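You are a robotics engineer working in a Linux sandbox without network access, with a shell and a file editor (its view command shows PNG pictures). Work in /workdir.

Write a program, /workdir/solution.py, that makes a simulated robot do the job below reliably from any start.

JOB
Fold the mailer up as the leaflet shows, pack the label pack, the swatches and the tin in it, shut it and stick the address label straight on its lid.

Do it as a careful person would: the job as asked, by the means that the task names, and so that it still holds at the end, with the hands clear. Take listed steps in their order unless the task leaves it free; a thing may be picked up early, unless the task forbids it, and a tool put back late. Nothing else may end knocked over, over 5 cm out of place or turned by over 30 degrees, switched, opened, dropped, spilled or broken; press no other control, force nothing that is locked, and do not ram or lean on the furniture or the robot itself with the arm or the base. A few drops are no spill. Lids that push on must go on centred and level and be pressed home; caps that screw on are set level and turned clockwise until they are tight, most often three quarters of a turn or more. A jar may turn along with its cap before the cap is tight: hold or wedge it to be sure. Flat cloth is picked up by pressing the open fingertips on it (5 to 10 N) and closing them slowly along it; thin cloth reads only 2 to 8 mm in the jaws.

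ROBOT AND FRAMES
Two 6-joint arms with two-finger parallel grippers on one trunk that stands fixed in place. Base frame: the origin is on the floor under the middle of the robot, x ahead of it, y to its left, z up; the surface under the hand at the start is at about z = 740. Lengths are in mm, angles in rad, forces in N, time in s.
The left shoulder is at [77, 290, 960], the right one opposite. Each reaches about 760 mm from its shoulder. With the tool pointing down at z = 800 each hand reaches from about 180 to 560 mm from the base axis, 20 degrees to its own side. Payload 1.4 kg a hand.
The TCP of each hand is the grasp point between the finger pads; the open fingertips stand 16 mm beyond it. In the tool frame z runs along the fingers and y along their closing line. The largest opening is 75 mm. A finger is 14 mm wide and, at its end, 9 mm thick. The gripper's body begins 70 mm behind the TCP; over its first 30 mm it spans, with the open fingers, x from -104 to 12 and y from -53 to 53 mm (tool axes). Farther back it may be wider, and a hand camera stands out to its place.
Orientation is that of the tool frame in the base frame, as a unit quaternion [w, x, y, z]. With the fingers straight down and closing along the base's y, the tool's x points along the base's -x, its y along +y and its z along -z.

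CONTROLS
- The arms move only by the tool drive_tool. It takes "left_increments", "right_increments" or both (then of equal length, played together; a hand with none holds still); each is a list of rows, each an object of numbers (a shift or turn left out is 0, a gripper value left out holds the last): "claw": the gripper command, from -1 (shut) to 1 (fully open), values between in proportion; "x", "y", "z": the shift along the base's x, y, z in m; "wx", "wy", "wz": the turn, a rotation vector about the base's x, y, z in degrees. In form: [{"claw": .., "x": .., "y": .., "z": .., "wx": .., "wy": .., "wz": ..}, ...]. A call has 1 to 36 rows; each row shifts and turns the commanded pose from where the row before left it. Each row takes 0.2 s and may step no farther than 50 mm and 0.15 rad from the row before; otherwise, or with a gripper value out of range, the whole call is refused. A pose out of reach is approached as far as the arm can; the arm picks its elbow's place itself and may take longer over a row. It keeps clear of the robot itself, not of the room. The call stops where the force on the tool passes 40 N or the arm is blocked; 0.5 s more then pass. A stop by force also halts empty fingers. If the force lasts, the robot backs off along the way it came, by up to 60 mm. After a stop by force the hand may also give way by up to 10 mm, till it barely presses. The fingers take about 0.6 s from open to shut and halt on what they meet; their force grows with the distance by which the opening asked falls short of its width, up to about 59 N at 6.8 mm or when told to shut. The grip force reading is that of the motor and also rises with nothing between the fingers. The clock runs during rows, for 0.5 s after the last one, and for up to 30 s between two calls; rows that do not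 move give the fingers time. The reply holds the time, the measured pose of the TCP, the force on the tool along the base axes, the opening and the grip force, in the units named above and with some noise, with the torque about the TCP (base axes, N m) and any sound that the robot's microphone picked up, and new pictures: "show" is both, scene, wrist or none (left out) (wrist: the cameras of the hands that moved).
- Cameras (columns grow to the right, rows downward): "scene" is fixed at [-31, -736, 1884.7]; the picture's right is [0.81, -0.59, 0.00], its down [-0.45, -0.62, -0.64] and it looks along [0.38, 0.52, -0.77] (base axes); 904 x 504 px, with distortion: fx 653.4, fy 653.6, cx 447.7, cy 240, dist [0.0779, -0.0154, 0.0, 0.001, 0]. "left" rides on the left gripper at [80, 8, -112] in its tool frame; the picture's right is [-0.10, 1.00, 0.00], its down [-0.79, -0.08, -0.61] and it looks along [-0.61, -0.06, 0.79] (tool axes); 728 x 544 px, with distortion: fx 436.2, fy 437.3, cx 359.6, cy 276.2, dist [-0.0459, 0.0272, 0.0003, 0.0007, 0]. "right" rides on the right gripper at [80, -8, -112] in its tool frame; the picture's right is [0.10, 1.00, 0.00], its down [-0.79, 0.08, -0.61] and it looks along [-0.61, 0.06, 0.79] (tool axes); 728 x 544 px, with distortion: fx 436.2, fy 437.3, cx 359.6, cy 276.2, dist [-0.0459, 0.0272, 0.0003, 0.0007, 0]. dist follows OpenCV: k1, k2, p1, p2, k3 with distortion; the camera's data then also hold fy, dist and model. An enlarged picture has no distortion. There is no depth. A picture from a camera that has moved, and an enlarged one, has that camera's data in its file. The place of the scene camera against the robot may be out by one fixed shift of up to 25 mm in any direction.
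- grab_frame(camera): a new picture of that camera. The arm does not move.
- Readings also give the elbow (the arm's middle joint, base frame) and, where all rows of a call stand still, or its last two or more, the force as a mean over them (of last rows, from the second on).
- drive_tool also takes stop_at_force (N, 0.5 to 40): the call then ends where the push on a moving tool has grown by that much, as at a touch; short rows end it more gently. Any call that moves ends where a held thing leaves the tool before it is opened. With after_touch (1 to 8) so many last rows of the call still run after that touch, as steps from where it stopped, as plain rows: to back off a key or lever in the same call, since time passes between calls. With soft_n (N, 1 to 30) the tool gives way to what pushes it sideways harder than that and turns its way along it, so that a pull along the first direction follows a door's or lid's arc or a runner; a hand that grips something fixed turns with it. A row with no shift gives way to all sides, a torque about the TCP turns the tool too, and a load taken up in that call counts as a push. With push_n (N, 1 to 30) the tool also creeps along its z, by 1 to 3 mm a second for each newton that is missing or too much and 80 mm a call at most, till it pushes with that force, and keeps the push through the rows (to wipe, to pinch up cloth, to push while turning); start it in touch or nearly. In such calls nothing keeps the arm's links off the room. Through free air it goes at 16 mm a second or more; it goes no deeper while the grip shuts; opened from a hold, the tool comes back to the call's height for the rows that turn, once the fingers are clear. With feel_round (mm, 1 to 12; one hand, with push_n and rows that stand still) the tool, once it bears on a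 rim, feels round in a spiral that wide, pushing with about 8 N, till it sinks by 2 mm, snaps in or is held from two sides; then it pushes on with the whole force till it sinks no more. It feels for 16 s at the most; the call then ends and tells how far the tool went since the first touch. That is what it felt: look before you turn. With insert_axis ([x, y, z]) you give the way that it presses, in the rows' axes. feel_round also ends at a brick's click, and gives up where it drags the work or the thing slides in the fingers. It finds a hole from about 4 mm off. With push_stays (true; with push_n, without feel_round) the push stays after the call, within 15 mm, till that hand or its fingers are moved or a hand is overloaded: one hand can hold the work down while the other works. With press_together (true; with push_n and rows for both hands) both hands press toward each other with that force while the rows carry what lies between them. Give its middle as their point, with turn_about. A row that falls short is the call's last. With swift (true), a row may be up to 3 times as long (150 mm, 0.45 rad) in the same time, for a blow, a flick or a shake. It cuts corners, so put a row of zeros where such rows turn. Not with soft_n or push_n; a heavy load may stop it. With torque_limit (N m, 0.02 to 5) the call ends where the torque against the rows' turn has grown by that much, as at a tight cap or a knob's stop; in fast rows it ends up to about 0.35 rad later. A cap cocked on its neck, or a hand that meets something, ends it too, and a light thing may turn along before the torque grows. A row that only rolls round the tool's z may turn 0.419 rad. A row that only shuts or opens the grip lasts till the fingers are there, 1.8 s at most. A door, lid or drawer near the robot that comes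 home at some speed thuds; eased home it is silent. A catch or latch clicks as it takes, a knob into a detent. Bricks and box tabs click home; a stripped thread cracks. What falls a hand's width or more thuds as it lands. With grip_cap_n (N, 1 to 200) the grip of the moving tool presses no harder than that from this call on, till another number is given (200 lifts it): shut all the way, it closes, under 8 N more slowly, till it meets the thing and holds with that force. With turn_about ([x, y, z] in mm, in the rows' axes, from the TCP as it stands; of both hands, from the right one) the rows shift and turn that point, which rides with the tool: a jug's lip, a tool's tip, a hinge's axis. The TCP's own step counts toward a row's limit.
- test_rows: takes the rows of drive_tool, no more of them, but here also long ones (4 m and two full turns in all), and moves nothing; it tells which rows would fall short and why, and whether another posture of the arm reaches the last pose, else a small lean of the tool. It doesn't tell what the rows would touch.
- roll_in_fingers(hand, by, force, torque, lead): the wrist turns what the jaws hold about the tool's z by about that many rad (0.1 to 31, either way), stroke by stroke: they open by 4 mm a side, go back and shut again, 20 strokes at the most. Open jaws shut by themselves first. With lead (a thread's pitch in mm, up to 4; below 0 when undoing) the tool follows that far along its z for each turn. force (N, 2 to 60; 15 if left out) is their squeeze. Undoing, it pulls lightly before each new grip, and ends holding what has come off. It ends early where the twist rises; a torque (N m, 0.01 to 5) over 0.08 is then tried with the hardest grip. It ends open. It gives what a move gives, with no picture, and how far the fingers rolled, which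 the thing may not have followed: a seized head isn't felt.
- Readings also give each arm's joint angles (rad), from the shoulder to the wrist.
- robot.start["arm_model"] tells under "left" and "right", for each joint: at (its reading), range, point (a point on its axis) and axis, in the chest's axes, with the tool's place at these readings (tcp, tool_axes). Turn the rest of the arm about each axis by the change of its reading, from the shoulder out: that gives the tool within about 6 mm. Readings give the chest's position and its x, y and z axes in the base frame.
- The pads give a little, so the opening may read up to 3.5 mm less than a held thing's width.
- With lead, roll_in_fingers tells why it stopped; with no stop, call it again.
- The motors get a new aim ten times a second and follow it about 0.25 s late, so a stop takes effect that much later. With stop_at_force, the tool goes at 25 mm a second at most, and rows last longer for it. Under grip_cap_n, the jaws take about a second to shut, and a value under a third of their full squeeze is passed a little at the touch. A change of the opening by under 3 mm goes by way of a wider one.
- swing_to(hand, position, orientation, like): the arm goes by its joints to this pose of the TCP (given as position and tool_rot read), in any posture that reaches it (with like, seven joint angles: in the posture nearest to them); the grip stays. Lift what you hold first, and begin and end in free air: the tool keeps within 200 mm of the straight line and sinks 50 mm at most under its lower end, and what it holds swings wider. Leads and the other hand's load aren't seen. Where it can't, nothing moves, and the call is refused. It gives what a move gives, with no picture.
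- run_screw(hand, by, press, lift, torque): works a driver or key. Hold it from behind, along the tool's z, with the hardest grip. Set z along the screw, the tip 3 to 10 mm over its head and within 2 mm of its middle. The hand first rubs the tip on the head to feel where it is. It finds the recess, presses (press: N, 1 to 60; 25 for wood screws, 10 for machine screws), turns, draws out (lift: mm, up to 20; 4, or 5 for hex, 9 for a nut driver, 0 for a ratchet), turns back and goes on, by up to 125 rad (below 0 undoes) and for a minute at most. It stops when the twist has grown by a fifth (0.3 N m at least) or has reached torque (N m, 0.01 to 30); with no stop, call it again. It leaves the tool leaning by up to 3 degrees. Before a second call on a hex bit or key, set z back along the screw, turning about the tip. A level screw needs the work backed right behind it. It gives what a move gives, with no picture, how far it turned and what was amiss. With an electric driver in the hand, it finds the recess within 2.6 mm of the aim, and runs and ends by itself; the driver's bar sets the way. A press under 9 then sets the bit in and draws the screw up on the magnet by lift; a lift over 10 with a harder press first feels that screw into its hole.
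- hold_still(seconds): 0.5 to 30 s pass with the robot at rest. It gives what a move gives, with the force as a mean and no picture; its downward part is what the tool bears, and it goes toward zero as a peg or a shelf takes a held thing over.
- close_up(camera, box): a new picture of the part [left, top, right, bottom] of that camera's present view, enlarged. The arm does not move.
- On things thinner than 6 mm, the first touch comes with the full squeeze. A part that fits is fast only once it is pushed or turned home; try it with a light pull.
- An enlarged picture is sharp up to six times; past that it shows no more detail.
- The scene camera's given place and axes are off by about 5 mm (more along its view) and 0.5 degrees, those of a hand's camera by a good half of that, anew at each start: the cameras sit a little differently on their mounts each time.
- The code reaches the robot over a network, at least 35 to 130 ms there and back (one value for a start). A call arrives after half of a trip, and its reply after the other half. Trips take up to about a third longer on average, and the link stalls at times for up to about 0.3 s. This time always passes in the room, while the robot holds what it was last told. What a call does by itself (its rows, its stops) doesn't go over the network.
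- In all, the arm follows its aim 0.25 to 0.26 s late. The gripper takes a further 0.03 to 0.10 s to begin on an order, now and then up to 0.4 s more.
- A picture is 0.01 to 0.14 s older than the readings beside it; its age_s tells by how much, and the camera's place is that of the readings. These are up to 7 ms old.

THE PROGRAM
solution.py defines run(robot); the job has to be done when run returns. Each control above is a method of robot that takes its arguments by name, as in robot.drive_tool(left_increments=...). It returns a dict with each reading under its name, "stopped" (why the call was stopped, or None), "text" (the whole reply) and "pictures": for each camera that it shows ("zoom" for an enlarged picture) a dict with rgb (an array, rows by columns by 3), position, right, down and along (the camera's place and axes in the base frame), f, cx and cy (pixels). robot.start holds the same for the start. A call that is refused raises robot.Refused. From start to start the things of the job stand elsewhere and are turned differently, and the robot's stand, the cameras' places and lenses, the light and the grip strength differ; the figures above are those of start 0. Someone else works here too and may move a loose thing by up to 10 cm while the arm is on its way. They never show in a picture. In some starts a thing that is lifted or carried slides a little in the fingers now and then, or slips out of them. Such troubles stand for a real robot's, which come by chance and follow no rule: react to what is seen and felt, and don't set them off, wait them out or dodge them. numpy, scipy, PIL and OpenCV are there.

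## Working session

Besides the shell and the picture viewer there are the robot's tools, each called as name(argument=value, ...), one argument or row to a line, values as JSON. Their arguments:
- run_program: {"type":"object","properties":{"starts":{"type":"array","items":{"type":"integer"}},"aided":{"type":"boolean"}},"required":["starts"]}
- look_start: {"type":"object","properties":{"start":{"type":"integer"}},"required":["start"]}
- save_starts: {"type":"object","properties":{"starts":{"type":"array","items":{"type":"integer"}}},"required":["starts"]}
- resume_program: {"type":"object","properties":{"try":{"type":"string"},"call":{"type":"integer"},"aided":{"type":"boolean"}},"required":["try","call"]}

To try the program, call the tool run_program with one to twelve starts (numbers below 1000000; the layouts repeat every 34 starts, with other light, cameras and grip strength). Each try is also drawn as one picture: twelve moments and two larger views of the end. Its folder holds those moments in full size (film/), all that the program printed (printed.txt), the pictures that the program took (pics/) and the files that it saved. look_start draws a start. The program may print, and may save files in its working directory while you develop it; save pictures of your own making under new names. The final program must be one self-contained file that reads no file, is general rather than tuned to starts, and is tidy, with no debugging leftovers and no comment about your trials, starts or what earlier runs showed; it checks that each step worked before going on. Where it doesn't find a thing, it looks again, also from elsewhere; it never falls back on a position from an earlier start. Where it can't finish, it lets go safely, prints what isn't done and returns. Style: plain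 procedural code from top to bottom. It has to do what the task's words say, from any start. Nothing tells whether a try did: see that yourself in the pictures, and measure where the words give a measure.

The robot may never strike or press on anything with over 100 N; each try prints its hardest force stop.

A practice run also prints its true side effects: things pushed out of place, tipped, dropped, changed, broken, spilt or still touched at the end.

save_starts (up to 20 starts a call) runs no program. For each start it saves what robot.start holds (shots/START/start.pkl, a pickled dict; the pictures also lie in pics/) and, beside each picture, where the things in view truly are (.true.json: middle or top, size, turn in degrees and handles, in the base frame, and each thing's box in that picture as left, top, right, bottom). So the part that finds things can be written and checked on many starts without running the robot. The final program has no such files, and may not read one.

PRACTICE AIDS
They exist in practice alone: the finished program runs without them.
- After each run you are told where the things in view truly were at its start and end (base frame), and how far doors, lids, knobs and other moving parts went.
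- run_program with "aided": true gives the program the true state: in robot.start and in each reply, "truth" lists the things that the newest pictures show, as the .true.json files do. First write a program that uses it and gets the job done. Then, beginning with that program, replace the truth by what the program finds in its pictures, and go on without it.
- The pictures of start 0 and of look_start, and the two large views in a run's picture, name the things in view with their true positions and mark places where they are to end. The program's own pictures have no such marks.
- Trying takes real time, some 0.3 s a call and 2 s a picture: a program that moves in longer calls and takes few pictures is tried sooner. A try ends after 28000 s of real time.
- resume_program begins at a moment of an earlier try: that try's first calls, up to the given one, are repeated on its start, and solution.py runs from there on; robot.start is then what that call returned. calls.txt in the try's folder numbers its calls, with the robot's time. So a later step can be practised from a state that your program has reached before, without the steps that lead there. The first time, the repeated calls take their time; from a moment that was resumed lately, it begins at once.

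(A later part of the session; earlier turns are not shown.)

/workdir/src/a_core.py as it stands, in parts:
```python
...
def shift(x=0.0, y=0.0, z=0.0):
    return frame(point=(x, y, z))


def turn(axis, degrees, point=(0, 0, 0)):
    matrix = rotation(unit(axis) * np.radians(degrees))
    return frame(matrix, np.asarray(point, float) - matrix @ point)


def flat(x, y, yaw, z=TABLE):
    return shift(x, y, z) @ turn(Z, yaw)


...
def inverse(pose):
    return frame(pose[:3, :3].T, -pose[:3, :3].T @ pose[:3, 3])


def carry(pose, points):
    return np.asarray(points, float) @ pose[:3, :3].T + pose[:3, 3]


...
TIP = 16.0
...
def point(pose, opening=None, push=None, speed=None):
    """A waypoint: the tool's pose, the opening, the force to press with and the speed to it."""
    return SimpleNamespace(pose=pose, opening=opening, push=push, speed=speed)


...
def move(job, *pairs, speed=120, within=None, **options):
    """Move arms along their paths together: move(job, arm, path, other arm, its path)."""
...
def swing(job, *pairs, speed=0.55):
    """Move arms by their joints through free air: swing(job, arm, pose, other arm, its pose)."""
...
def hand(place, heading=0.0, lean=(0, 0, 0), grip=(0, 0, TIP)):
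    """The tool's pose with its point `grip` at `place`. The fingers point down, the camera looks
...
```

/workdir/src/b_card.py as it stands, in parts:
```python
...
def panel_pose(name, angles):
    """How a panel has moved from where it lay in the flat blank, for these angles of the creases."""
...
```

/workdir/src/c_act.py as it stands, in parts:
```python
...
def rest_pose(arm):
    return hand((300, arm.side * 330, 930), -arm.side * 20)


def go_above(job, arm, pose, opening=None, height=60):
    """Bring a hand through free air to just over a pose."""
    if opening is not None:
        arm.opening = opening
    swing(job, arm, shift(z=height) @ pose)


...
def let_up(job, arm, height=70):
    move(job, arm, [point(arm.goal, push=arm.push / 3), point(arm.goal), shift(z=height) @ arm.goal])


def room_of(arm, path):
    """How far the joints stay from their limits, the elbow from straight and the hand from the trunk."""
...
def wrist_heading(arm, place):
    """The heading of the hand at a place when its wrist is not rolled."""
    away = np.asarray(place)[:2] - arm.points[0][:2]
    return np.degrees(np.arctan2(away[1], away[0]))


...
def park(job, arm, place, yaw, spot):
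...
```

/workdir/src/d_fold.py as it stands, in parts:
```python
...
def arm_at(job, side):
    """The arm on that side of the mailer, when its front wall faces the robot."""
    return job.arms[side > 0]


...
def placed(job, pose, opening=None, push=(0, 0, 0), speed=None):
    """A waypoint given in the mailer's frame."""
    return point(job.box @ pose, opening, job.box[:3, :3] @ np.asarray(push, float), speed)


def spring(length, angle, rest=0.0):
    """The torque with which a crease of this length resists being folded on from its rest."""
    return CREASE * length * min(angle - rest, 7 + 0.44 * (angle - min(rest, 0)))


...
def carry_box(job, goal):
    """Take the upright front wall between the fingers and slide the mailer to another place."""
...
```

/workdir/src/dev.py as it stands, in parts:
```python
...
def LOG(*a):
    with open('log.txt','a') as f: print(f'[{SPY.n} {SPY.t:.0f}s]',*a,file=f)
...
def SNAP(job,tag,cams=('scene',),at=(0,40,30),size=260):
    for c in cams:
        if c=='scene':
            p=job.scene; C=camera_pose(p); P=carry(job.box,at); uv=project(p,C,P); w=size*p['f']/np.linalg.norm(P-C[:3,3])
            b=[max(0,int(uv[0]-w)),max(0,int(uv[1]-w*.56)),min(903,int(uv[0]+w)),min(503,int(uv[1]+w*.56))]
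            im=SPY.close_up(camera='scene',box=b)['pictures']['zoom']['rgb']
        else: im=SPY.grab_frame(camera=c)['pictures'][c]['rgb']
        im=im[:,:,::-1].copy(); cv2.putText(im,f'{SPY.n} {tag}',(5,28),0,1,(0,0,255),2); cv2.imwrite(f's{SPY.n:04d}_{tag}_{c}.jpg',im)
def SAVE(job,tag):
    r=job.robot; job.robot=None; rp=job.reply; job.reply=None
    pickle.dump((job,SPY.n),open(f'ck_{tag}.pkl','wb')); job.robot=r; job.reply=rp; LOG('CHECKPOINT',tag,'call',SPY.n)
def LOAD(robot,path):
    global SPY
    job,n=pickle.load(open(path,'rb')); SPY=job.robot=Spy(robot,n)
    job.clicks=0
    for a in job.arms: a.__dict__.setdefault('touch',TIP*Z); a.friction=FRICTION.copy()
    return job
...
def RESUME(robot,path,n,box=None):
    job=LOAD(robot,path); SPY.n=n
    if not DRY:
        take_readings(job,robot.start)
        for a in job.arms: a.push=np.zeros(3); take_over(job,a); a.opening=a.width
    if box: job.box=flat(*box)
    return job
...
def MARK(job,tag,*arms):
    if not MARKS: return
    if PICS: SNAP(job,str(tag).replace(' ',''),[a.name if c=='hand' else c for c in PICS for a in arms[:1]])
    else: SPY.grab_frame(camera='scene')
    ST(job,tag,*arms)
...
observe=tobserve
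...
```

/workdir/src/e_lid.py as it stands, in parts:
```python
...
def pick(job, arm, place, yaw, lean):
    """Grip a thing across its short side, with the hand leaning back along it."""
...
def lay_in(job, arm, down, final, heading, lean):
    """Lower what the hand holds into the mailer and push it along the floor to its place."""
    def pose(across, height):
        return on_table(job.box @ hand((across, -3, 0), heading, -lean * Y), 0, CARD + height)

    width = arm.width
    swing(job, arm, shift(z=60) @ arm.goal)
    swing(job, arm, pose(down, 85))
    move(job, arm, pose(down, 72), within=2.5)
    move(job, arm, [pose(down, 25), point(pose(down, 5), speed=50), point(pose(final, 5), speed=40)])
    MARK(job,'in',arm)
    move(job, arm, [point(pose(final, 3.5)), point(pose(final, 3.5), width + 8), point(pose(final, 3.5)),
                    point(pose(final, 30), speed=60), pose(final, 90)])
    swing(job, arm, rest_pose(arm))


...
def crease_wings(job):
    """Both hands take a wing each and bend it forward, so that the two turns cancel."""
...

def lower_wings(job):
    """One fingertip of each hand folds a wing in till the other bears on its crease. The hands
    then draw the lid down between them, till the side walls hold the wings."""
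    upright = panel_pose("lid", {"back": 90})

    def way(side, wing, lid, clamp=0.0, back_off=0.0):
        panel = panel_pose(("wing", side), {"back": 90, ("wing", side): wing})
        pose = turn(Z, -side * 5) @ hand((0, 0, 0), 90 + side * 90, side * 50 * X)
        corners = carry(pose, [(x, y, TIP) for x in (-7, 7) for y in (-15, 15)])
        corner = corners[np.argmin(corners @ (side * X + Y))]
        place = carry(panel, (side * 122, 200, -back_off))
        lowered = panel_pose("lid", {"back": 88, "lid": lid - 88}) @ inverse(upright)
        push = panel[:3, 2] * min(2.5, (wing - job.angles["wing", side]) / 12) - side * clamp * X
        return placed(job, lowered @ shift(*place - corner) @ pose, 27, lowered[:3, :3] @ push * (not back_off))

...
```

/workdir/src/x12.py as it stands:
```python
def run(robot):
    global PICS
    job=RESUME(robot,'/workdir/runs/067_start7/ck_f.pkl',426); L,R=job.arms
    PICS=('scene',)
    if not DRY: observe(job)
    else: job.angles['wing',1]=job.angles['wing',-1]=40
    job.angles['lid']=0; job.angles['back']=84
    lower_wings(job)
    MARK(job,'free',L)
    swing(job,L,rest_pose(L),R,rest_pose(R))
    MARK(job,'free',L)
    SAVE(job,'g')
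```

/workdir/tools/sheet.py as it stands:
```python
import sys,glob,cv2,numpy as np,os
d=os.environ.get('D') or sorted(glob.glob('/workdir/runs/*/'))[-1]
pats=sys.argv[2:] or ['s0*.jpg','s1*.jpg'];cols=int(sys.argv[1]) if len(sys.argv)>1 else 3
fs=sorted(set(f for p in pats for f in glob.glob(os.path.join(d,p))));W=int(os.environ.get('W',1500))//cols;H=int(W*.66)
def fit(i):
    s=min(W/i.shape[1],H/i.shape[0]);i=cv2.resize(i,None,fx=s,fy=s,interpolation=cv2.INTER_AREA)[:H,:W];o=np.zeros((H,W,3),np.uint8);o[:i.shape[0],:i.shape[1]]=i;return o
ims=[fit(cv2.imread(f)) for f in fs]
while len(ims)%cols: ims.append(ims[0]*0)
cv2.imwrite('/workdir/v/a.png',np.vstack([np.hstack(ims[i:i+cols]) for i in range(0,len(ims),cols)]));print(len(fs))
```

```bash
cd /workdir; cat src/b_vis.py; cat src/x1.py
```

```text
# ---------------------------------------------------------------- pictures

def camera_pose(picture):
    axes = np.array([picture["right"], picture["down"], picture["along"]]).T
    return frame(Rotation.from_matrix(axes).as_matrix(), picture["position"])


def project(picture, camera, points):
    local = (points - camera[:3, 3]) @ camera[:3, :3]
    depth = np.maximum(local[..., 2], 1e-3)
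    x, y = np.clip(local[..., 0] / depth, -3, 3), np.clip(local[..., 1] / depth, -3, 3)
    if "dist" in picture:
        k1, k2, p1, p2, k3 = picture["dist"]
        r = np.minimum(x * x + y * y, 1.5)
        gain = 1 + k1 * r + k2 * r ** 2 + k3 * r ** 3
        x, y = (x * gain + 2 * p1 * x * y + p2 * (r + 2 * x * x),
                y * gain + p1 * (r + 2 * y * y) + 2 * p2 * x * y)
    return np.stack([picture["f"] * x + picture["cx"],
                     picture.get("fy", picture["f"]) * y + picture["cy"]], -1)


def sample(image, pixels, outside=np.nan):
    pixels = pixels.astype(np.float32)
    return cv2.remap(image, pixels[..., 0], pixels[..., 1], cv2.INTER_LINEAR,
                     borderMode=cv2.BORDER_CONSTANT, borderValue=(outside,) * 3)


def yellowness(rgb):
    rgb = rgb.astype(np.float32)
    return np.minimum(rgb[..., 0], rgb[..., 1] * 1.15) - rgb[..., 2]


def gripper_blocks(opening):
    """Convex blocks that hold the fingers and the plate that carries them, in the tool's frame."""
    finger = [(7, 16, 3), (-7, 16, 3), (7, -12, 8.5), (-32, -12, 8.5), (7, -35, 15), (-52, -35, 15)]
    root = [(7, -35, 15), (-52, -35, 15), (7, -64, 23), (-104, -55, 23), (-104, -64, 23)]
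    blocks = [np.array([(x, side * (opening / 2 + t), z) for x, z, thick in part for t in (0, thick)])
              for side in (-1, 1) for part in (finger, root)]
    half = max(47, opening / 2 + 23)
    return blocks + [np.array([(x, y, z) for x in (-104, 10) for y in (-half, half) for z in (-58, -90)])]


def own_fingers(picture, lens, opening, margin=7):
    mask = np.zeros(picture["rgb"].shape[:2], np.uint8)
    for block in gripper_blocks(opening):
        outline = cv2.convexHull(np.round(project(picture, lens, block)).astype(np.int32))
        cv2.fillConvexPoly(mask, outline, 1)
    return cv2.dilate(mask, np.ones((2 * margin + 1,) * 2, np.uint8)) > 0


def lens_of(arm, error=None):
    error = arm.error if error is None else error
    return frame(rotation(error[12:15]), error[15:18]) @ arm.lens


def hand_view(job, arm):
    picture = job.robot.grab_frame(camera=arm.name)["pictures"][arm.name]
    lens = lens_of(arm)
    return SimpleNamespace(picture=picture, camera=arm.pose @ lens, arm=arm,
                           joints=arm.joints.copy(), lag=arm.lag.copy(),
                           hidden=own_fingers(picture, lens, arm.width))


# ---------------------------------------------------------------- the blank

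# Half of the outline. The mailer's x runs along its long side, its y toward the lid.
HALF_OUTLINE = [
    (0, -110.8), (5, -112.2), (9, -116.2), (11, -121.6), (95, -121.6), (95, -119.8), (124.6, -117.5),
    (149.3, -103.7), (149.3, -66), (145.4, -62.2), (95.5, -62.2), (95.5, -59), (98.3, -59), (103, -60.2),
    (161.3, -60.2), (161.3, -56), (168, -55.8), (228.2, -53), (228.2, -42), (231, -40), (231, -22),
    (228.2, -20), (228.2, 20), (231, 22), (231, 40), (228.2, 42), (228.2, 53), (168, 55.8), (161.3, 56),
    (161.3, 60.2), (103, 60.2), (98.3, 59), (95.5, 59), (95.5, 62.2), (145.4, 62.2), (149.3, 66),
    (149.3, 103.7), (124.6, 117.5), (95, 119.8), (95, 121.8), (87.3, 121.8), (87.3, 124.6), (95, 125.6),
    (104, 129.6), (114, 136.7), (122, 146.2), (132, 159.3), (140.4, 172.6), (140.4, 210.6), (87.3, 229.4),
    (87.3, 236.2), (82.2, 236.2), (82.2, 271.3), (80.5, 278.3), (75.5, 286.3), (68, 290.8), (60, 292.6)]
OUTLINE = np.array(HALF_OUTLINE + [(-x, y) for x, y in HALF_OUTLINE[:0:-1]], float)
SLOTS = [np.array([(x - 2.3, y - 12.3), (x - 2.3, y + 12.3), (x + 2.3, y + 12.3), (x + 2.3, y - 12.3)])
         for x in (-91.3, 91.3) for y in (-30.9, 30.9)]


def edge_points(polygons, height, step=4):
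    points, directions = [], []
    for polygon in polygons:
        for a, b in zip(polygon, np.roll(polygon, -1, 0)):
            length = np.linalg.norm(b - a)
            if length > 7:
                for t in np.linspace(2.5 / length, 1 - 2.5 / length, max(1, int(length / step))):
                    points.append([*(a + (b - a) * t), height])
                    directions.append([*((b - a) / length), 0])
    return np.array(points), np.array(directions)


BLANK_EDGE = edge_points([OUTLINE] + SLOTS, CARD)


def find_edges(view, score, camera, points, directions, reach, least=25):
    """For model points on an edge, the nearby place in the picture where the score drops across it."""
    pixels = project(view.picture, camera, points)
    along = project(view.picture, camera, points + directions * 0.5) - pixels
    along /= np.linalg.norm(along, axis=1)[:, None] + 1e-9
    normals = np.c_[-along[:, 1], along[:, 0]]
    offsets = np.arange(-reach - 1, reach + 1.01, 0.5)
    values = sample(score, pixels[:, None] + normals[:, None] * offsets[None, :, None])
    drops, offsets = np.nan_to_num(values[:, :-4] - values[:, 4:]), offsets[2:-2]
    best = np.argmax(np.minimum(drops, 1.8 * least) * (1 - 0.5 * np.abs(offsets) / reach) + drops * 0.05, 1)
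    weights = (np.abs(offsets - offsets[best][:, None]) <= 2.1) * np.maximum(drops, 0) ** 2
    found = pixels + normals * ((weights * offsets).sum(1) / (weights.sum(1) + 1e-9))[:, None]
    visible = np.isfinite(values[:, values.shape[1] // 2])
    return found, normals, visible & (drops[np.arange(len(best)), best] > least), visible


def card_score(view):
    score = cv2.GaussianBlur(yellowness(view.picture["rgb"]), (0, 0), 0.7)
    score[view.hidden] = np.nan
    return score


def see_blank(view, blank, reaches=(40, 30, 20, 12, 8, 5, 3, 3)):
    """Fit the flat blank's outline in one picture. Gives the camera's pose in the blank's frame,
    the weight of that fit, and the share of the outline in view that was found."""
    points, directions = BLANK_EDGE
    score, camera = card_score(view), inverse(blank) @ view.camera
    sizes = np.array([0.1] * 3 + [1e-4] * 3)

    def nudged(change):
        return camera @ frame(rotation(change[3:]), change[:3])

    for reach in reaches:
        found, normals, good, visible = find_edges(view, score, camera, points, directions, reach)
        if good.sum() < 40:
            return camera, np.zeros((6, 6)), 0.0
        for _ in range(3):
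            pixels = project(view.picture, camera, points[good])
            miss = ((found[good] - pixels) * normals[good]).sum(1)
            slope = np.stack([((project(view.picture, nudged(change), points[good]) - pixels)
                               * normals[good]).sum(1) for change in np.diag(sizes)], 1) / sizes
            trust = 1 / (1 + (5 * miss / reach) ** 2)
            weight = slope.T @ (slope * trust[:, None])
            damping = np.diag([1e-2] * 3 + [1e3] * 3) * reach
            camera = nudged(np.linalg.solve(weight + damping, slope.T @ (trust * miss)))
    return camera, weight, (np.abs(miss) < 1).sum() / visible.sum()


def note_blank(job, view):
    """Keep a hand's view of the blank for the calibration."""
    camera, weight, share = see_blank(view, job.box)
    if share < 0.5:
        return False
    spread = np.linalg.inv(weight + 1e-6 * np.eye(6)) + np.diag([0.5] * 3 + [0.002] * 3) ** 2
    job.sightings.append(SimpleNamespace(arm=view.arm, joints=view.joints, lag=view.lag, camera=camera,
                                         root=np.linalg.cholesky(np.linalg.inv(spread)).T,
                                         placing=len(job.placings) - 1))
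    return True


def calibrate(job):
    """Fit both arms' errors and the blank's places to all sightings so far."""
    def misses(values):
        errors = dict(zip(HANDS, values[:36].reshape(2, 18) * ERROR_SPREAD))
        places = values[36:].reshape(-1, 3)
        result = [values[:36], (places - np.array(job.placings)).ravel() / 50]
        for seen in job.sightings:
            error = errors[seen.arm.name]
            model = true_pose(seen.arm, seen.joints, seen.lag, error) @ lens_of(seen.arm, error)
            gap = inverse(flat(*places[seen.placing]) @ seen.camera) @ model
            result.append(seen.root @ np.r_[gap[:3, 3], rotation_vector(gap[:3, :3])])
        return np.concatenate(result)

    guess = np.r_[np.ravel([arm.error / ERROR_SPREAD for arm in job.arms]), np.ravel(job.placings)]
    fit = least_squares(misses, guess, max_nfev=5, x_scale=1.0)
    job.placings = list(fit.x[36:].reshape(-1, 3))
    job.box = flat(*job.placings[-1])
    for arm, error in zip(job.arms, fit.x[:36].reshape(2, 18)):
        arm.error = error * ERROR_SPREAD
        arm.pose = true_pose(arm, arm.joints, arm.lag)
        arm.goal = true_pose(arm, arm.aim, arm.lag)
    return np.sqrt(np.mean(fit.fun[36 + 3 * len(job.placings):] ** 2))


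def run(robot):
    job=NEW(robot); L,R=job.arms
    m=[t for t in robot.start['truth'] if t['name']=='mailer'][0]
    job.placings=[np.array([*m['centre'][:2],m['yaw']])]; job.box=flat(*job.placings[0])
    for a in job.arms: take_over(job,a)
    swing(job,R,hand((300,-420,930),0))
    for a in job.arms:
        s=a.side
        for p,hd,ln in [((330,130,860),-20,(0,0,0)),((400,130,800),-80,(0,25,0)),((330,10,810),10,(-25,0,0)),((430,60,830),-100,(-15,10,0)),((330,0,800),-40,(5,-10,0)),((300,200,840),30,(-15,20,0))]:
            swing(job,a,hand((p[0],s*p[1],p[2]),s*hd,(ln[0],s*ln[1],0)))
            ST(job,'pose',a); LOG(note_blank(job,hand_view(job,a)),(a.joints-a.aim)*1000)
        swing(job,a,hand((300,s*330,900),-s*20))
    t=time.time();LOG('cal',calibrate(job),job.placings,time.time()-t)
    for a in job.arms: LOG(a.error/ERROR_SPREAD)
    SAVE(job,'cal')
    for a,u in((L,-60),(R,60)):
        H=lambda z:job.box@hand((u,0,z),90-a.side*45,(-a.side*10,-10,0))
        move(job,a,point(H(40),0),speed=200); ST(job,'',a)
        move(job,a,H(10),within=0.7); ST(job,'trim',a)
        for z in(6,4,2,0,-3,-6,-12,-20,-30):
            move(job,a,H(z)); ST(job,z,a); LOG('      ',(a.command-a.joints)*1000)
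        move(job,a,[H(60),hand((300,a.side*330,900),-a.side*20)],speed=200)
```

```bash
cd /workdir; python3 - <<'E'
import re
s=open('src/e_lid.py').read()
s=s.replace("""    swing(job, arm, shift(z=60) @ arm.goal)
    swing(job, arm, pose(down, 85))
    move(job, arm, pose(down, 72), within=2.5)
""","""    beside = shift(*job.box[:3, :3] @ (-arm.side * 130, -45, 0)) @ pose(down, 100)
    swing(job, arm, shift(z=75) @ arm.goal)
    swing(job, arm, beside)
    move(job, arm, [pose(down, 90), pose(down, 72)], within=2.5)
""").replace("""pose(final, 90)])
    swing""","""pose(final, 95), beside])
    swing""")
i=s.index('def lower_wings')
s=s[:i]+'''def wing_way(job, side, wing, lid, clamp=0.0, back_off=0.0, skew=-25, lean=50):
    upright = panel_pose("lid", {"back": 90})
    panel = panel_pose(("wing", side), {"back": 90, ("wing", side): wing})
    pose = turn(Z, -side * 4) @ turn(X, skew) @ hand((0, 0, 0), 90 + side * 90, side * lean * X)
    corners = carry(pose, [(x, y, TIP) for x in (-7, 7) for y in (-17, 17)])
    corner = corners[np.argmin(corners @ (side * X + Y))]
    place = carry(panel, (side * 127, 207, -back_off))
    lowered = panel_pose("lid", {"back": job.angles["back"], "lid": lid - job.angles["back"]}) @ inverse(upright)
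    tipped = lid - job.angles["back"] - job.angles["lid"]
    push = (panel[:3, 2] * min(2.5, (wing - job.angles["wing", side]) / 14) - side * clamp * X
            - Z * clamp * 0.55 * np.sin(np.radians(lid)) - Y * spring(175, tipped) / 150)
    return placed(job, lowered @ shift(*place - corner) @ pose, 27, lowered[:3, :3] @ push * (not back_off))


def lower_wings(job, end=148):
    """One fingertip of each hand folds a wing in till the other bears on its crease. The hands
    then draw the lid down between them, till the side walls hold the wings."""
    def way(*values):
        return wing_way(job, *values)

    def both(make_path):
        return [item for side in (-1, 1) for item in (arm_at(job, side), make_path(side))]

    lid = job.angles["back"] + job.angles["lid"]
    for arm in job.arms:
        arm.opening = 27
    swing(job, *both(lambda side: way(side, job.angles["wing", side], lid, 0, 12).pose @ shift(z=-40)))
    move(job, *both(lambda side: way(side, job.angles["wing", side], lid, 0, 12)), within=2.5)
    move(job, *both(lambda side: [way(side, wing, lid) for wing in (50, 65, 80, 93)]), speed=60)
    MARK(job,'in',*job.arms)
    move(job, *both(lambda side: [way(side, 94, lid, 3), way(side, 94, lid, 7)]), speed=60)
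    MARK(job,'clamp',*job.arms)
    for angle in np.linspace(lid, end, 5)[1:]:
        move(job, *both(lambda side: way(side, 94, angle, 7)), speed=60)
        MARK(job,round(angle),*job.arms)
    move(job, *both(lambda side: [way(side, 94, end, 2), way(side, 90, end, 0, 12),
                                  way(side, 90, end, 0, 12).pose @ shift(z=-40)]), speed=60)
'''
open('src/e_lid.py','w').write(s)
open('src/x14.py','w').write('''def run(robot):
    job=LOAD(robot,'/workdir/runs/065_start7/ck_e.pkl'); L,R=job.arms
    job.angles['lid']=0; job.angles['wing',1]=job.angles['wing',-1]=40
    for cx in(370,400,430,460):
      for lean in(40,50,60):
        o=[]
        for skew in(-45,-35,-25,-15):
            job.box=flat(cx,-10,-90)
            o.append([round(min(room_of(arm_at(job,s),[wing_way(job,s,w,l,0,b,skew,lean) for w,l,b in P]) for s in(-1,1)),2) for P in([(40,84,12),(94,84,0)],[(94,84,0),(94,120,0),(94,150,0)],[(94,84,0),(94,120,0),(94,165,0)])])
        print(cx,lean,np.array(o).tolist())
''')
E
./mk x14.py; python3 tools/dry.py 7 2>&1 | tail -14
```

```text
tail: cannot open 'log.txt' for reading: No such file or directory
370 40 [[-2.71, -4.04, -4.28], [-2.54, -1.4, -1.4], [-1.02, 0.09, 0.09], [0.19, 0.16, -1.88]]
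370 50 [[-2.8, -1.73, -1.73], [-1.61, -0.72, -0.72], [0.03, 0.24, -0.94], [0.29, 0.14, -2.42]]
370 60 [[-2.2, -0.99, -0.99], [-1.12, 0.16, 0.14], [0.15, 0.25, -1.34], [0.39, 0.11, -2.66]]
400 40 [[-2.5, -4.02, -4.26], [-2.09, -4.3, -4.54], [-2.16, -0.96, -0.96], [0.05, 0.23, -1.3]]
400 50 [[-2.35, -2.52, -2.52], [-2.32, -1.35, -1.35], [-1.15, 0.12, 0.08], [0.18, 0.25, -1.71]]
400 60 [[-2.13, -1.56, -1.56], [-1.46, 0.01, 0.01], [0.02, 0.32, -0.81], [0.29, 0.24, -1.86]]
430 40 [[-2.42, -4.03, -4.26], [-2.09, -4.3, -4.54], [-1.69, -4.56, -4.81], [-4.05, 0.07, -0.83]]
430 50 [[-2.33, -3.97, -4.24], [-1.95, -4.26, -4.54], [-3.76, -0.95, -0.95], [0.0, 0.26, -1.14]]
430 60 [[-2.16, -4.02, -4.31], [-1.75, -1.78, -1.78], [-1.59, 0.17, 0.1], [0.16, 0.36, -1.29]]
460 40 [[-2.34, -4.05, -4.27], [-2.03, -4.32, -4.55], [-1.7, -4.58, -4.82], [-1.32, -4.84, -5.08]]
460 50 [[-2.25, -3.97, -4.24], [-1.93, -4.27, -4.54], [-1.58, -4.56, -4.84], [-3.99, 0.0, 0.0]]
460 60 [[-2.1, -4.0, -4.29], [-1.78, -4.3, -4.6], [-3.63, -0.92, -0.92], [-1.08, 0.31, -0.85]]
time 0
```

```bash
cd /workdir; python3 - <<'E'
s=open('src/e_lid.py').read()
s=s.replace("clamp=0.0, back_off=0.0, skew=-25, lean=50):","clamp=0.0, back_off=0.0):")
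s=s.replace("turn(X, skew) @ hand((0, 0, 0), 90 + side * 90, side * lean * X)","turn(X, -12 - 0.2 * (lid - 84)) @ hand((0, 0, 0), 90 + side * 90, side * 50 * X)")
open('src/e_lid.py','w').write(s)
open('src/x12.py','w').write('''def run(robot):
    global PICS
    job=RESUME(robot,'/workdir/runs/065_start7/ck_e.pkl',340); L,R=job.arms
    if not DRY: observe(job)
    park(job,L,(265,479),40,(350,290))
    for arm,place,yaw,lean,down,final,hd in((L,(350,290),wrist_heading(L,(350,290)),26,-40,-42,90),(L,(363,398),-22,26,22,0,90),(R,(265,-370),None,0,52,52,180)):
        LOG(pick(job,arm,place,yaw,lean))
        lay_in(job,arm,down,final,hd,lean)
        if not DRY: observe(job)
    SNAP(job,'packed')
    carry_box(job,flat(385,-10,-90)); swing(job,L,rest_pose(L))
    job.angles['lid']=-1
    if DRY: job.angles['wing',1]=job.angles['wing',-1]=0
    SAVE(job,'f')
    PICS=('scene',)
    crease_wings(job)
    if not DRY: observe(job)
    else: job.angles['wing',1]=job.angles['wing',-1]=40
    job.angles['lid']=0
    SAVE(job,'f2')
    lower_wings(job)
    MARK(job,'free',L)
    swing(job,L,rest_pose(L),R,rest_pose(R))
    MARK(job,'free',L)
    SAVE(job,'g')
''')
E
./mk x12.py; python3 tools/dry.py 7 2>&1 | grep -E '!!|EXC|time|rror'
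```

```text
time 113
```

resume_program(
  try="runs/065_start7",
  call=340,
  aided=true,
)

```text
start 7: the program ran to its end; ended at 742 s after 113 calls; force stops 0; side effects: none; picture: runs/069_start7/film.png
truly, at the start (base frame, mm): mailer middle [362.0, -96.0, 741.0], turned -94.0 degrees; label pack middle [389.0, 230.0, 748.0], turned -74.0 degrees; mailer inside top [366.0, -96.0, 743.0], turned -94.0 degrees; address label middle [540.0, -438.0, 815.0], turned -63.0 degrees; mailer left front ear middle [282.0, 31.0, 741.0], turned to -0.0 degrees (shut 90.0, open 0.0); mailer right outer wall middle [353.0, -226.0, 741.0], turned to -0.0 degrees (shut 90.0, open 0.0); mailer right wall top middle [351.0, -260.0, 741.0], turned to 0.0 degrees (shut 90.0, open 0.0); mailer right front ear middle [265.0, -210.0, 741.0], turned to -0.0 degrees (shut 90.0, open 0.0); mailer left outer wall middle [372.0, 34.0, 741.0], turned to -0.0 degrees (shut 90.0, open 0.0); mailer right back ear middle [443.0, -223.0, 741.0], turned to 0.0 degrees (shut 90.0, open 0.0); mailer left wall top middle [374.0, 69.0, 741.0], turned to 0.0 degrees (shut 90.0, open 0.0); mailer right inner wall middle [348.0, -295.0, 741.0], turned to 0.0 degrees (shut 90.0, open 0.0); mailer left inner wall middle [377.0, 103.0, 741.0], turned to 0.0 degrees (shut 90.0, open 0.0); mailer front wall middle [272.0, -89.0, 741.0], turned to 0.0 degrees (shut 90.0, open 0.0); mailer back wall middle [453.0, -102.0, 741.0], turned to -0.0 degrees (shut 90.0, open 0.0); mailer left back ear middle [460.0, 19.0, 741.0], turned to 0.0 degrees (shut 90.0, open 0.0)
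truly, at the end (base frame, mm): mailer middle [397.0, -15.0, 741.0], turned -91.0 degrees; label pack middle [403.0, 45.0, 751.0], turned -8.0 degrees; mailer inside top [401.0, -15.0, 743.0], turned -91.0 degrees; swatches middle [392.0, -14.0, 751.0], turned -2.0 degrees; tin middle [386.0, -59.0, 759.0], turned -174.0 degrees; address label middle [540.0, -438.0, 815.0], turned -63.0 degrees; mailer right lid wing middle [412.0, -106.0, 848.0], turned to 79.7 degrees (shut 90.0, open 0.0); mailer right wall top middle [395.0, -110.0, 805.0], turned to 88.2 degrees (shut 90.0, open 0.0); mailer right front ear middle [362.0, -109.0, 772.0], turned to 89.5 degrees (shut 90.0, open 0.0); mailer left lid wing middle [416.0, 76.0, 848.0], turned to 80.9 degrees (shut 90.0, open 0.0); mailer right outer wall middle [395.0, -113.0, 773.0], turned to 89.5 degrees (shut 90.0, open 0.0); mailer right inner wall middle [395.0, -106.0, 774.0], turned to 91.1 degrees (shut 90.0, open 0.0); mailer left wall top middle [400.0, 81.0, 805.0], turned to 85.4 degrees (shut 90.0, open 0.0); mailer left front ear middle [366.0, 81.0, 772.0], turned to 89.5 degrees (shut 90.0, open 0.0); mailer right back ear middle [429.0, -110.0, 773.0], turned to 89.5 degrees (shut 90.0, open 0.0); mailer left outer wall middle [400.0, 84.0, 773.0], turned to 89.5 degrees (shut 90.0, open 0.0)
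truly, parts that move: mailer left front ear turns from 90 (shut) to 0 (open) degrees: -0 at the start, -0 to 89.5 on the way, 89.5 at the end; mailer right outer wall turns from 90 (shut) to 0 (open) degrees: -0 at the start, -0 to 89.5 on the way, 89.5 at the end; mailer right wall top turns from 90 (shut) to 0 (open) degrees: 0 at the start, 0 to 88.4 on the way, 88.2 at the end; mailer right front ear turns from 90 (shut) to 0 (open) degrees: -0 at the start, -0 to 89.5 on the way, 89.5 at the end; mailer left outer wall turns from 90 (shut) to 0 (open) degrees: -0 at the start, -0 to 89.6 on the way, 89.5 at the end; mailer right back ear turns from 90 (shut) to 0 (open) degrees: 0 at the start, 0 to 89.5 on the way, 89.5 at the end; mailer left wall top turns from 90 (shut) to 0 (open) degrees: 0 at the start, 0 to 85.6 on the way, 85.4 at the end; mailer right inner wall turns from 90 (shut) to 0 (open) degrees: 0 at the start, 0 to 91.1 on the way, 91.1 at the end
```

```bash
cd /workdir; ./l2 22 230; python3 tools/sheet.py 4
```

```text
[368 622s] ==> box=[384, -29, 741],-102,t0
[375 632s] 40.8
[384 644s] in  l:tip[ 2.2 -5.2  7.2] err[ 2.2 -2.2 -3.9] F[ 2.5  2.8 -1. ] w41 F=84 B=84 box=[384, -29, 741],-102,t0
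[387 650s] ==> box=[384, -29, 741],-102,t0
[395 660s] 45.7
[400 670s] in  r:tip[55.3 -7.1 11.2] err[ 3.3 -4.1  3.2] F[0.2 0.  7.6] w45 F=84 B=84 L=-1 box=[384, -29, 741],-102,t0
[403 677s] ==> box=[384, -29, 741],-102,t0
[418 696s] ==> F=88 box=[391, -15, 741],-91,t0
[419 699s] CHECKPOINT f call 419
[427 708s] gripped  l:tip[-116.5   72.3  132.5] err[ 1.5 -0.9  0.8] F[ 0.6 -3.5  1.9] w2 r:tip[117.8  73.5 132.9] err[-0.2  0.3  1.1] F[1.2 0.8 0.7] w2 box=[392, -15, 741],-90,t0
[429 712s] bent  l:tip[-91.7  41.4 133.8] err[ 0.9 -1.8 -1.5] F[-2.7 -2.   1.2] w2 r:tip[ 91.4  44.  135.5] err[-1.2  0.8  0.3] F[ 2.5 -2.9  1.3] w2 L=1 lW=78 rW=81 box=[389, -16, 744],-90,t2
[431 716s] ==> lW=38 rW=40 box=[393, -15, 741],-90,t0
[431 716s] CHECKPOINT f2 call 431
[439 726s] in  l:tip[-95.1  45.1 138.7] err[-2.8 -3.3 -3.7] F[-4.9  4.  -0.9] w27 r:tip[ 97.1  46.8 138.4] err[ 4.8 -1.6 -4.1] F[ 6.   3.5 -0.2] w27 lW=86 rW=86 box=[392, -15, 741],-91,t0
[441 727s] clamp  l:tip[-91.8  45.8 138.5] err[-0.2 -2.6 -4. ] F[-9.2  3.3  3.1] w27 r:tip[ 95.3  47.3 138.5] err[ 3.7 -1.1 -3.9] F[ 9.6  1.  -0.4] w27 lW=88 rW=87 box=[393, -15, 741],-91,t0
[443 729s] 100  l:tip[-91.7  26.9 132.1] err[-0.1 -0.3 -1.8] F[-9.   3.6  2.9] w27 r:tip[ 92.7  29.  133.2] err[ 1.2  1.7 -0.7] F[10.4  2.9  1.9] w27 L=12 lW=88 rW=88 box=[391, -15, 741],-91,t0
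[445 731s] 116  l:tip[-91.6  10.9 121.7] err[-0.1  1.5  1.9] F[-9.8  2.8  1.5] w27 r:tip[ 92.2  12.1 124.1] err[0.6 2.7 4.3] F[10.7  2.1  2.1] w27 lW=89 rW=88 box=[391, -15, 741],-91,t0
[447 733s] 132  l:tip[-91.5  -0.2 108.4] err[0.  3.4 7. ] F[-12.3   0.5   3.1] w27 r:tip[ 91.2   0.6 111.5] err[-0.3  4.3 10.2] F[12.2 -0.7  3. ] w27 lW=89 rW=89 box=[392, -15, 741],-91,t0
[449 735s] 148  l:tip[-91.5  -8.9  83.1] err[-0.  2.  3.] F[-10.5   0.6   3.9] w27 r:tip[89.5 -7.2 87.3] err[-1.9  3.7  7.2] F[11.8 -0.9  5.6] w27 lW=88 rW=89 box=[398, -14, 741],-91,t0
[451 737s] free  l:tip[-138.2  -24.5  103.5] err[-0.7  1.6  3.7] F[ 0.9  1.6 -0.8] w27 lW=81 rW=80 box=[397, -15, 741],-91,t0
[453 741s] free  l:tip[-342.1  -89.4  189.9] err[-0.3  0.6 -0.1] F[-0.4 -1.3 -1.9] w27 lW=81 rW=80 box=[397, -15, 741],-91,t0
[453 741s] CHECKPOINT g call 453
11
```

View /workdir/v/a.png

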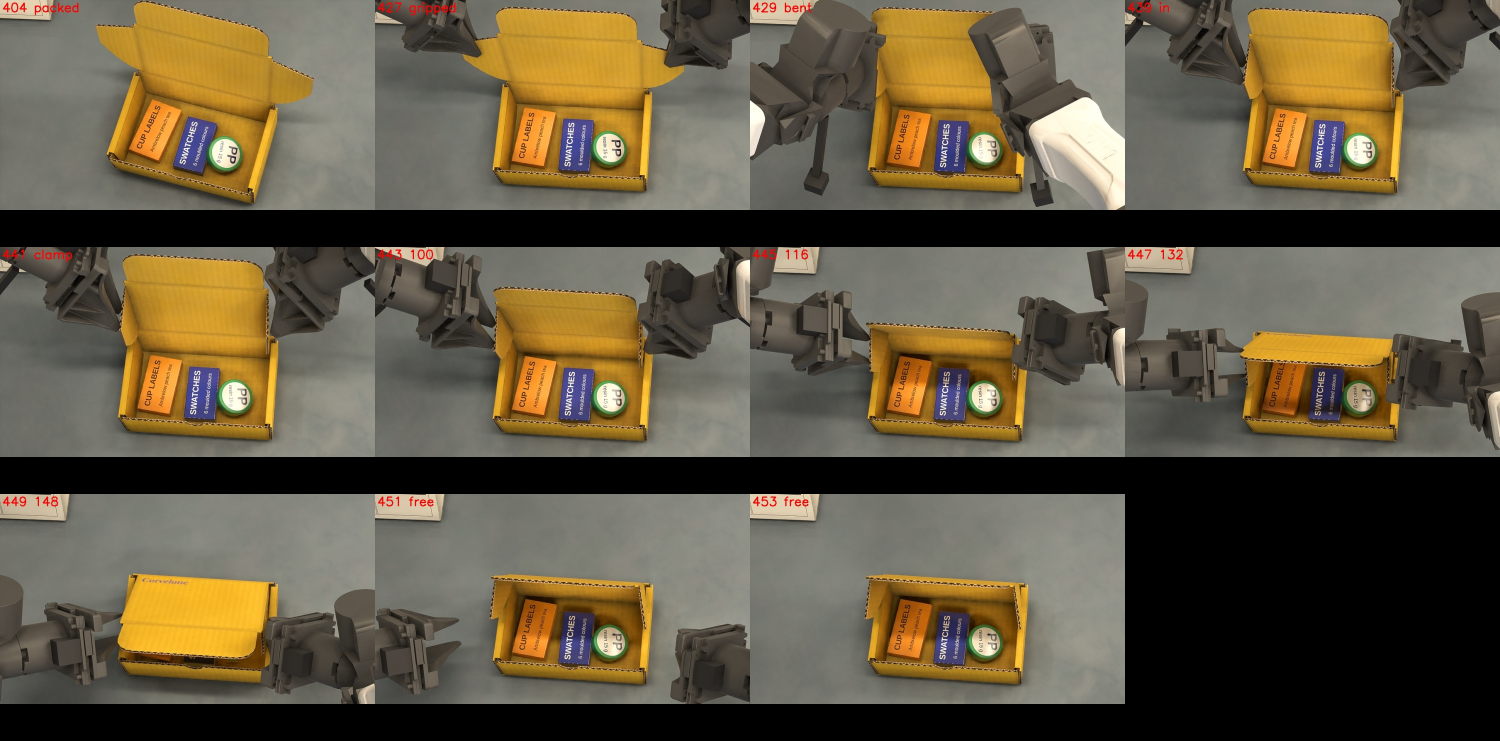

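```bash
cd /workdir
cat >> src/e_lid.py <<'E'


def touching(job, name, angles, place, pose, opening, force, drag=0.0, gap=0.0):
    """The waypoint at which a hand turned like `pose` presses on a panel's outer face with the
    rim of its fingertips, and drags along the panel toward its far edge."""
    panel = panel_pose(name, angles)
    corners = carry(pose, [(x, y * (opening / 2 + 6), TIP) for x in (-7, 7) for y in (-1, 1)])
    depths = corners @ panel[:3, 2]
    corner = corners[depths > depths.max() - 1.5].mean(0)
    return placed(job, shift(*carry(panel, (*place, -gap)) - corner) @ pose, opening,
                  force * panel[:3, 2] + drag * panel[:3, 1])


def shut_lid(job):
    """The left hand eases the lid down while the right one folds the tuck in behind the front wall."""
    left, right = job.arms

    def angles(rise, tuck=0):
        return {"back": 87, "lid": 93 - rise, "tuck": tuck}

    def on_lid(rise, force, gap=0.0):
        return touching(job, "lid", angles(rise), (-55, 167), hand((0, 0, 0), 0, (-45, 6, 0)), 0,
                        force, -force * 0.5 * np.sin(np.radians(rise)), gap)

    def on_tuck(rise, tuck, gap=0.0):
        force = 0 if gap else spring(164, tuck) / 38
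        return touching(job, "tuck", angles(rise, tuck), (18, 274), hand((0, 0, 0), 90, (8, -14, 0)), 0, force, 0, gap)

    rise = 180 - job.angles["back"] - job.angles["lid"]
    left.opening = right.opening = 0
    start = on_lid(rise, 0, 14).pose
    swing(job, left, start @ shift(z=-80))
    move(job, left, start, within=3)
    move(job, left, [on_lid(rise, 0), on_lid(58, 2)], speed=40)
    MARK(job,58,left)
    move(job, left, [on_lid(48, 3.5), on_lid(36, 4.5)], speed=40)
    MARK(job,36,left)
    go_above(job, right, on_tuck(36, 0, 25).pose, 0, 30)
    move(job, right, on_tuck(36, 0, 15), within=3)
    for stages in (((36, 0), (35, 20), (35, 40)), ((35, 60), (35, 80)), ((35, 95), (35, 108)), ((28, 106), (21, 103))):
        move(job, left, [on_lid(rise, 4) for rise, _ in stages], right, [on_tuck(*stage) for stage in stages], speed=60)
        MARK(job,stages[-1],left,right)
    move(job, left, [on_lid(18, 8), on_lid(14, 9), on_lid(10, 10)],
         right, [on_tuck(21, 97, 3), on_tuck(27, 90, 12), shift(z=60) @ on_tuck(27, 90, 12).pose], speed=60)
    MARK(job,'out',left,right)
    home = touching(job, "lid", angles(0), (18, 220), hand((0, 0, 0), 90, (8, -14, 0)), 0, 12)
    move(job, right, shift(z=40) @ home.pose)
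    move(job, left, on_lid(0, 8), right, point(home.pose, push=-4 * Z), speed=40)
    move(job, right, home)
    MARK(job,'home',left,right)
    let_up(job, left)
    let_up(job, right)
E
cat > src/x12.py <<'E'
def run(robot):
    global PICS
    job=RESUME(robot,'/workdir/runs/069_start7/ck_g.pkl',453); L,R=job.arms
    PICS=('scene',)
    if not DRY: observe(job)
    job.angles['lid']=23; job.angles['back']=86
    shut_lid(job)
    swing(job,L,rest_pose(L),R,rest_pose(R))
    MARK(job,'free',L)
    SAVE(job,'h')
E
./mk x12.py; python3 tools/dry.py 7 2>&1 | grep -E '!!|EXC|time|rror'
```

```text
[462 11s] !! shut_lid hands 6 [-104  -47  -58] [-66  47 -58] table 113
[464 13s] !! shut_lid hands 2 [-104  -23  -61] [-104   47  -58] table 113
[466 15s] !! shut_lid hands 5 [-104  -12  -55] [-104   47  -85] table 113
[468 16s] !! shut_lid hands 6 [-104  -12  -55] [-104   47  -90] table 103
[470 17s] !! shut_lid hands 9 [-104  -23  -55] [-104   47  -69] table 96
[472 19s] !! shut_lid hands 4 [-104   31  -63] [-104   47  -58] table 96
[473 20s] !! shut_lid hands 4 [-104   23  -61] [-104   47  -85] table 86
[474 22s] !! shut_lid hands 4 [-104   23  -61] [-104   47  -85] table 86
[476 23s] !! shut_lid/let_up hands -15 [-104  -12  -55] [ -87   35 -167] table 86
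[477 25s] !! shut_lid/let_up hands -15 [-104  -12  -55] [ -87   35 -167] table 117
time 29
```

```bash
cd /workdir; sed -i 's/(-55, 167), hand((0, 0, 0), 0, (-45, 6, 0))/(-58, 167), hand((0, 0, 0), 0, (-52, 6, 0))/; s/(18, 274), hand((0, 0, 0), 90, (8, -14, 0))/(25, 274), hand((0, 0, 0), 90, (22, -18, 0))/; s/(18, 220), hand((0, 0, 0), 90, (8, -14, 0))/(25, 220), hand((0, 0, 0), 90, (22, -18, 0))/' src/e_lid.py; python3 - <<'E'
s=open('/workdir/src/e_lid.py').read()
s=s.replace("""    let_up(job, left)
    let_up(job, right)
""","""    move(job, left, [point(left.goal), left.goal @ shift(z=-70)])
    let_up(job, right)
""")
open('/workdir/src/e_lid.py','w').write(s)
E
./mk x12.py; python3 tools/dry.py 7 2>&1 | grep -E '!!|EXC|time|rror'
```

```text
time 31
```

resume_program(
  try="runs/069_start7",
  call=453,
  aided=true,
)

```text
start 7: the program ran to its end; ended at 778 s after 32 calls; force stops 0; side effects: none; picture: runs/070_start7/film.png
truly, at the start (base frame, mm): mailer middle [362.0, -96.0, 741.0], turned -94.0 degrees; label pack middle [389.0, 230.0, 748.0], turned -74.0 degrees; mailer inside top [366.0, -96.0, 743.0], turned -94.0 degrees; address label middle [540.0, -438.0, 815.0], turned -63.0 degrees; mailer left front ear middle [282.0, 31.0, 741.0], turned to -0.0 degrees (shut 90.0, open 0.0); mailer right outer wall middle [353.0, -226.0, 741.0], turned to -0.0 degrees (shut 90.0, open 0.0); mailer right wall top middle [351.0, -260.0, 741.0], turned to 0.0 degrees (shut 90.0, open 0.0); mailer right front ear middle [265.0, -210.0, 741.0], turned to -0.0 degrees (shut 90.0, open 0.0); mailer left outer wall middle [372.0, 34.0, 741.0], turned to -0.0 degrees (shut 90.0, open 0.0); mailer right back ear middle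 [443.0, -223.0, 741.0], turned to 0.0 degrees (shut 90.0, open 0.0); mailer left wall top middle [374.0, 69.0, 741.0], turned to 0.0 degrees (shut 90.0, open 0.0); mailer right inner wall middle [348.0, -295.0, 741.0], turned to 0.0 degrees (shut 90.0, open 0.0); mailer left inner wall middle [377.0, 103.0, 741.0], turned to 0.0 degrees (shut 90.0, open 0.0); mailer front wall middle [272.0, -89.0, 741.0], turned to 0.0 degrees (shut 90.0, open 0.0); mailer back wall middle [453.0, -102.0, 741.0], turned to -0.0 degrees (shut 90.0, open 0.0); mailer left back ear middle [460.0, 19.0, 741.0], turned to 0.0 degrees (shut 90.0, open 0.0)
truly, at the end (base frame, mm): mailer middle [407.0, 22.0, 741.0], turned -60.0 degrees; label pack middle [381.0, 76.0, 751.0], turned 24.0 degrees; mailer inside top [410.0, 24.0, 743.0], turned -60.0 degrees; swatches middle [402.0, 20.0, 751.0], turned 28.0 degrees; tin middle [418.0, -25.0, 751.0], turned -149.0 degrees; address label middle [540.0, -438.0, 815.0], turned -63.0 degrees; mailer left lid wing middle [377.0, 116.0, 853.0], turned to 67.2 degrees (shut 90.0, open 0.0); mailer left wall top middle [359.0, 105.0, 805.0], turned to 85.4 degrees (shut 90.0, open 0.0); mailer left outer wall middle [357.0, 107.0, 773.0], turned to 89.5 degrees (shut 90.0, open 0.0); mailer left inner wall middle [361.0, 101.0, 774.0], turned to 93.9 degrees (shut 90.0, open 0.0); mailer left front ear middle [330.0, 88.0, 772.0], turned to 89.5 degrees (shut 90.0, open 0.0); mailer tuck flap middle [403.0, 20.0, 913.0], turned to 72.7 degrees (shut 90.0, open 0.0); mailer lid middle [443.0, 43.0, 859.0], turned to 19.3 degrees (shut 90.0, open 0.0); label feeder middle [567.0, -424.0, 777.0], turned -63.0 degrees; mailer right front ear middle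 [426.0, -77.0, 772.0], turned to 89.5 degrees (shut 90.0, open 0.0); mailer right wall top middle [455.0, -60.0, 805.0], turned to 88.0 degrees (shut 90.0, open 0.0)
truly, parts that move: mailer left front ear turns from 90 (shut) to 0 (open) degrees: -0 at the start, -0 to 89.6 on the way, 89.5 at the end; mailer right outer wall turns from 90 (shut) to 0 (open) degrees: -0 at the start, -0 to 89.7 on the way, 89.6 at the end; mailer right wall top turns from 90 (shut) to 0 (open) degrees: 0 at the start, 0 to 88.7 on the way, 88 at the end; mailer right front ear turns from 90 (shut) to 0 (open) degrees: -0 at the start, -0 to 89.5 on the way, 89.5 at the end; mailer left outer wall turns from 90 (shut) to 0 (open) degrees: -0 at the start, -0 to 90 on the way, 89.5 at the end; mailer right back ear turns from 90 (shut) to 0 (open) degrees: 0 at the start, 0 to 89.6 on the way, 89.5 at the end; mailer left wall top turns from 90 (shut) to 0 (open) degrees: 0 at the start, 0 to 86.2 on the way, 85.4 at the end; mailer right inner wall turns from 90 (shut) to 0 (open) degrees: 0 at the start, 0 to 91.2 on the way, 91.2 at the end
```

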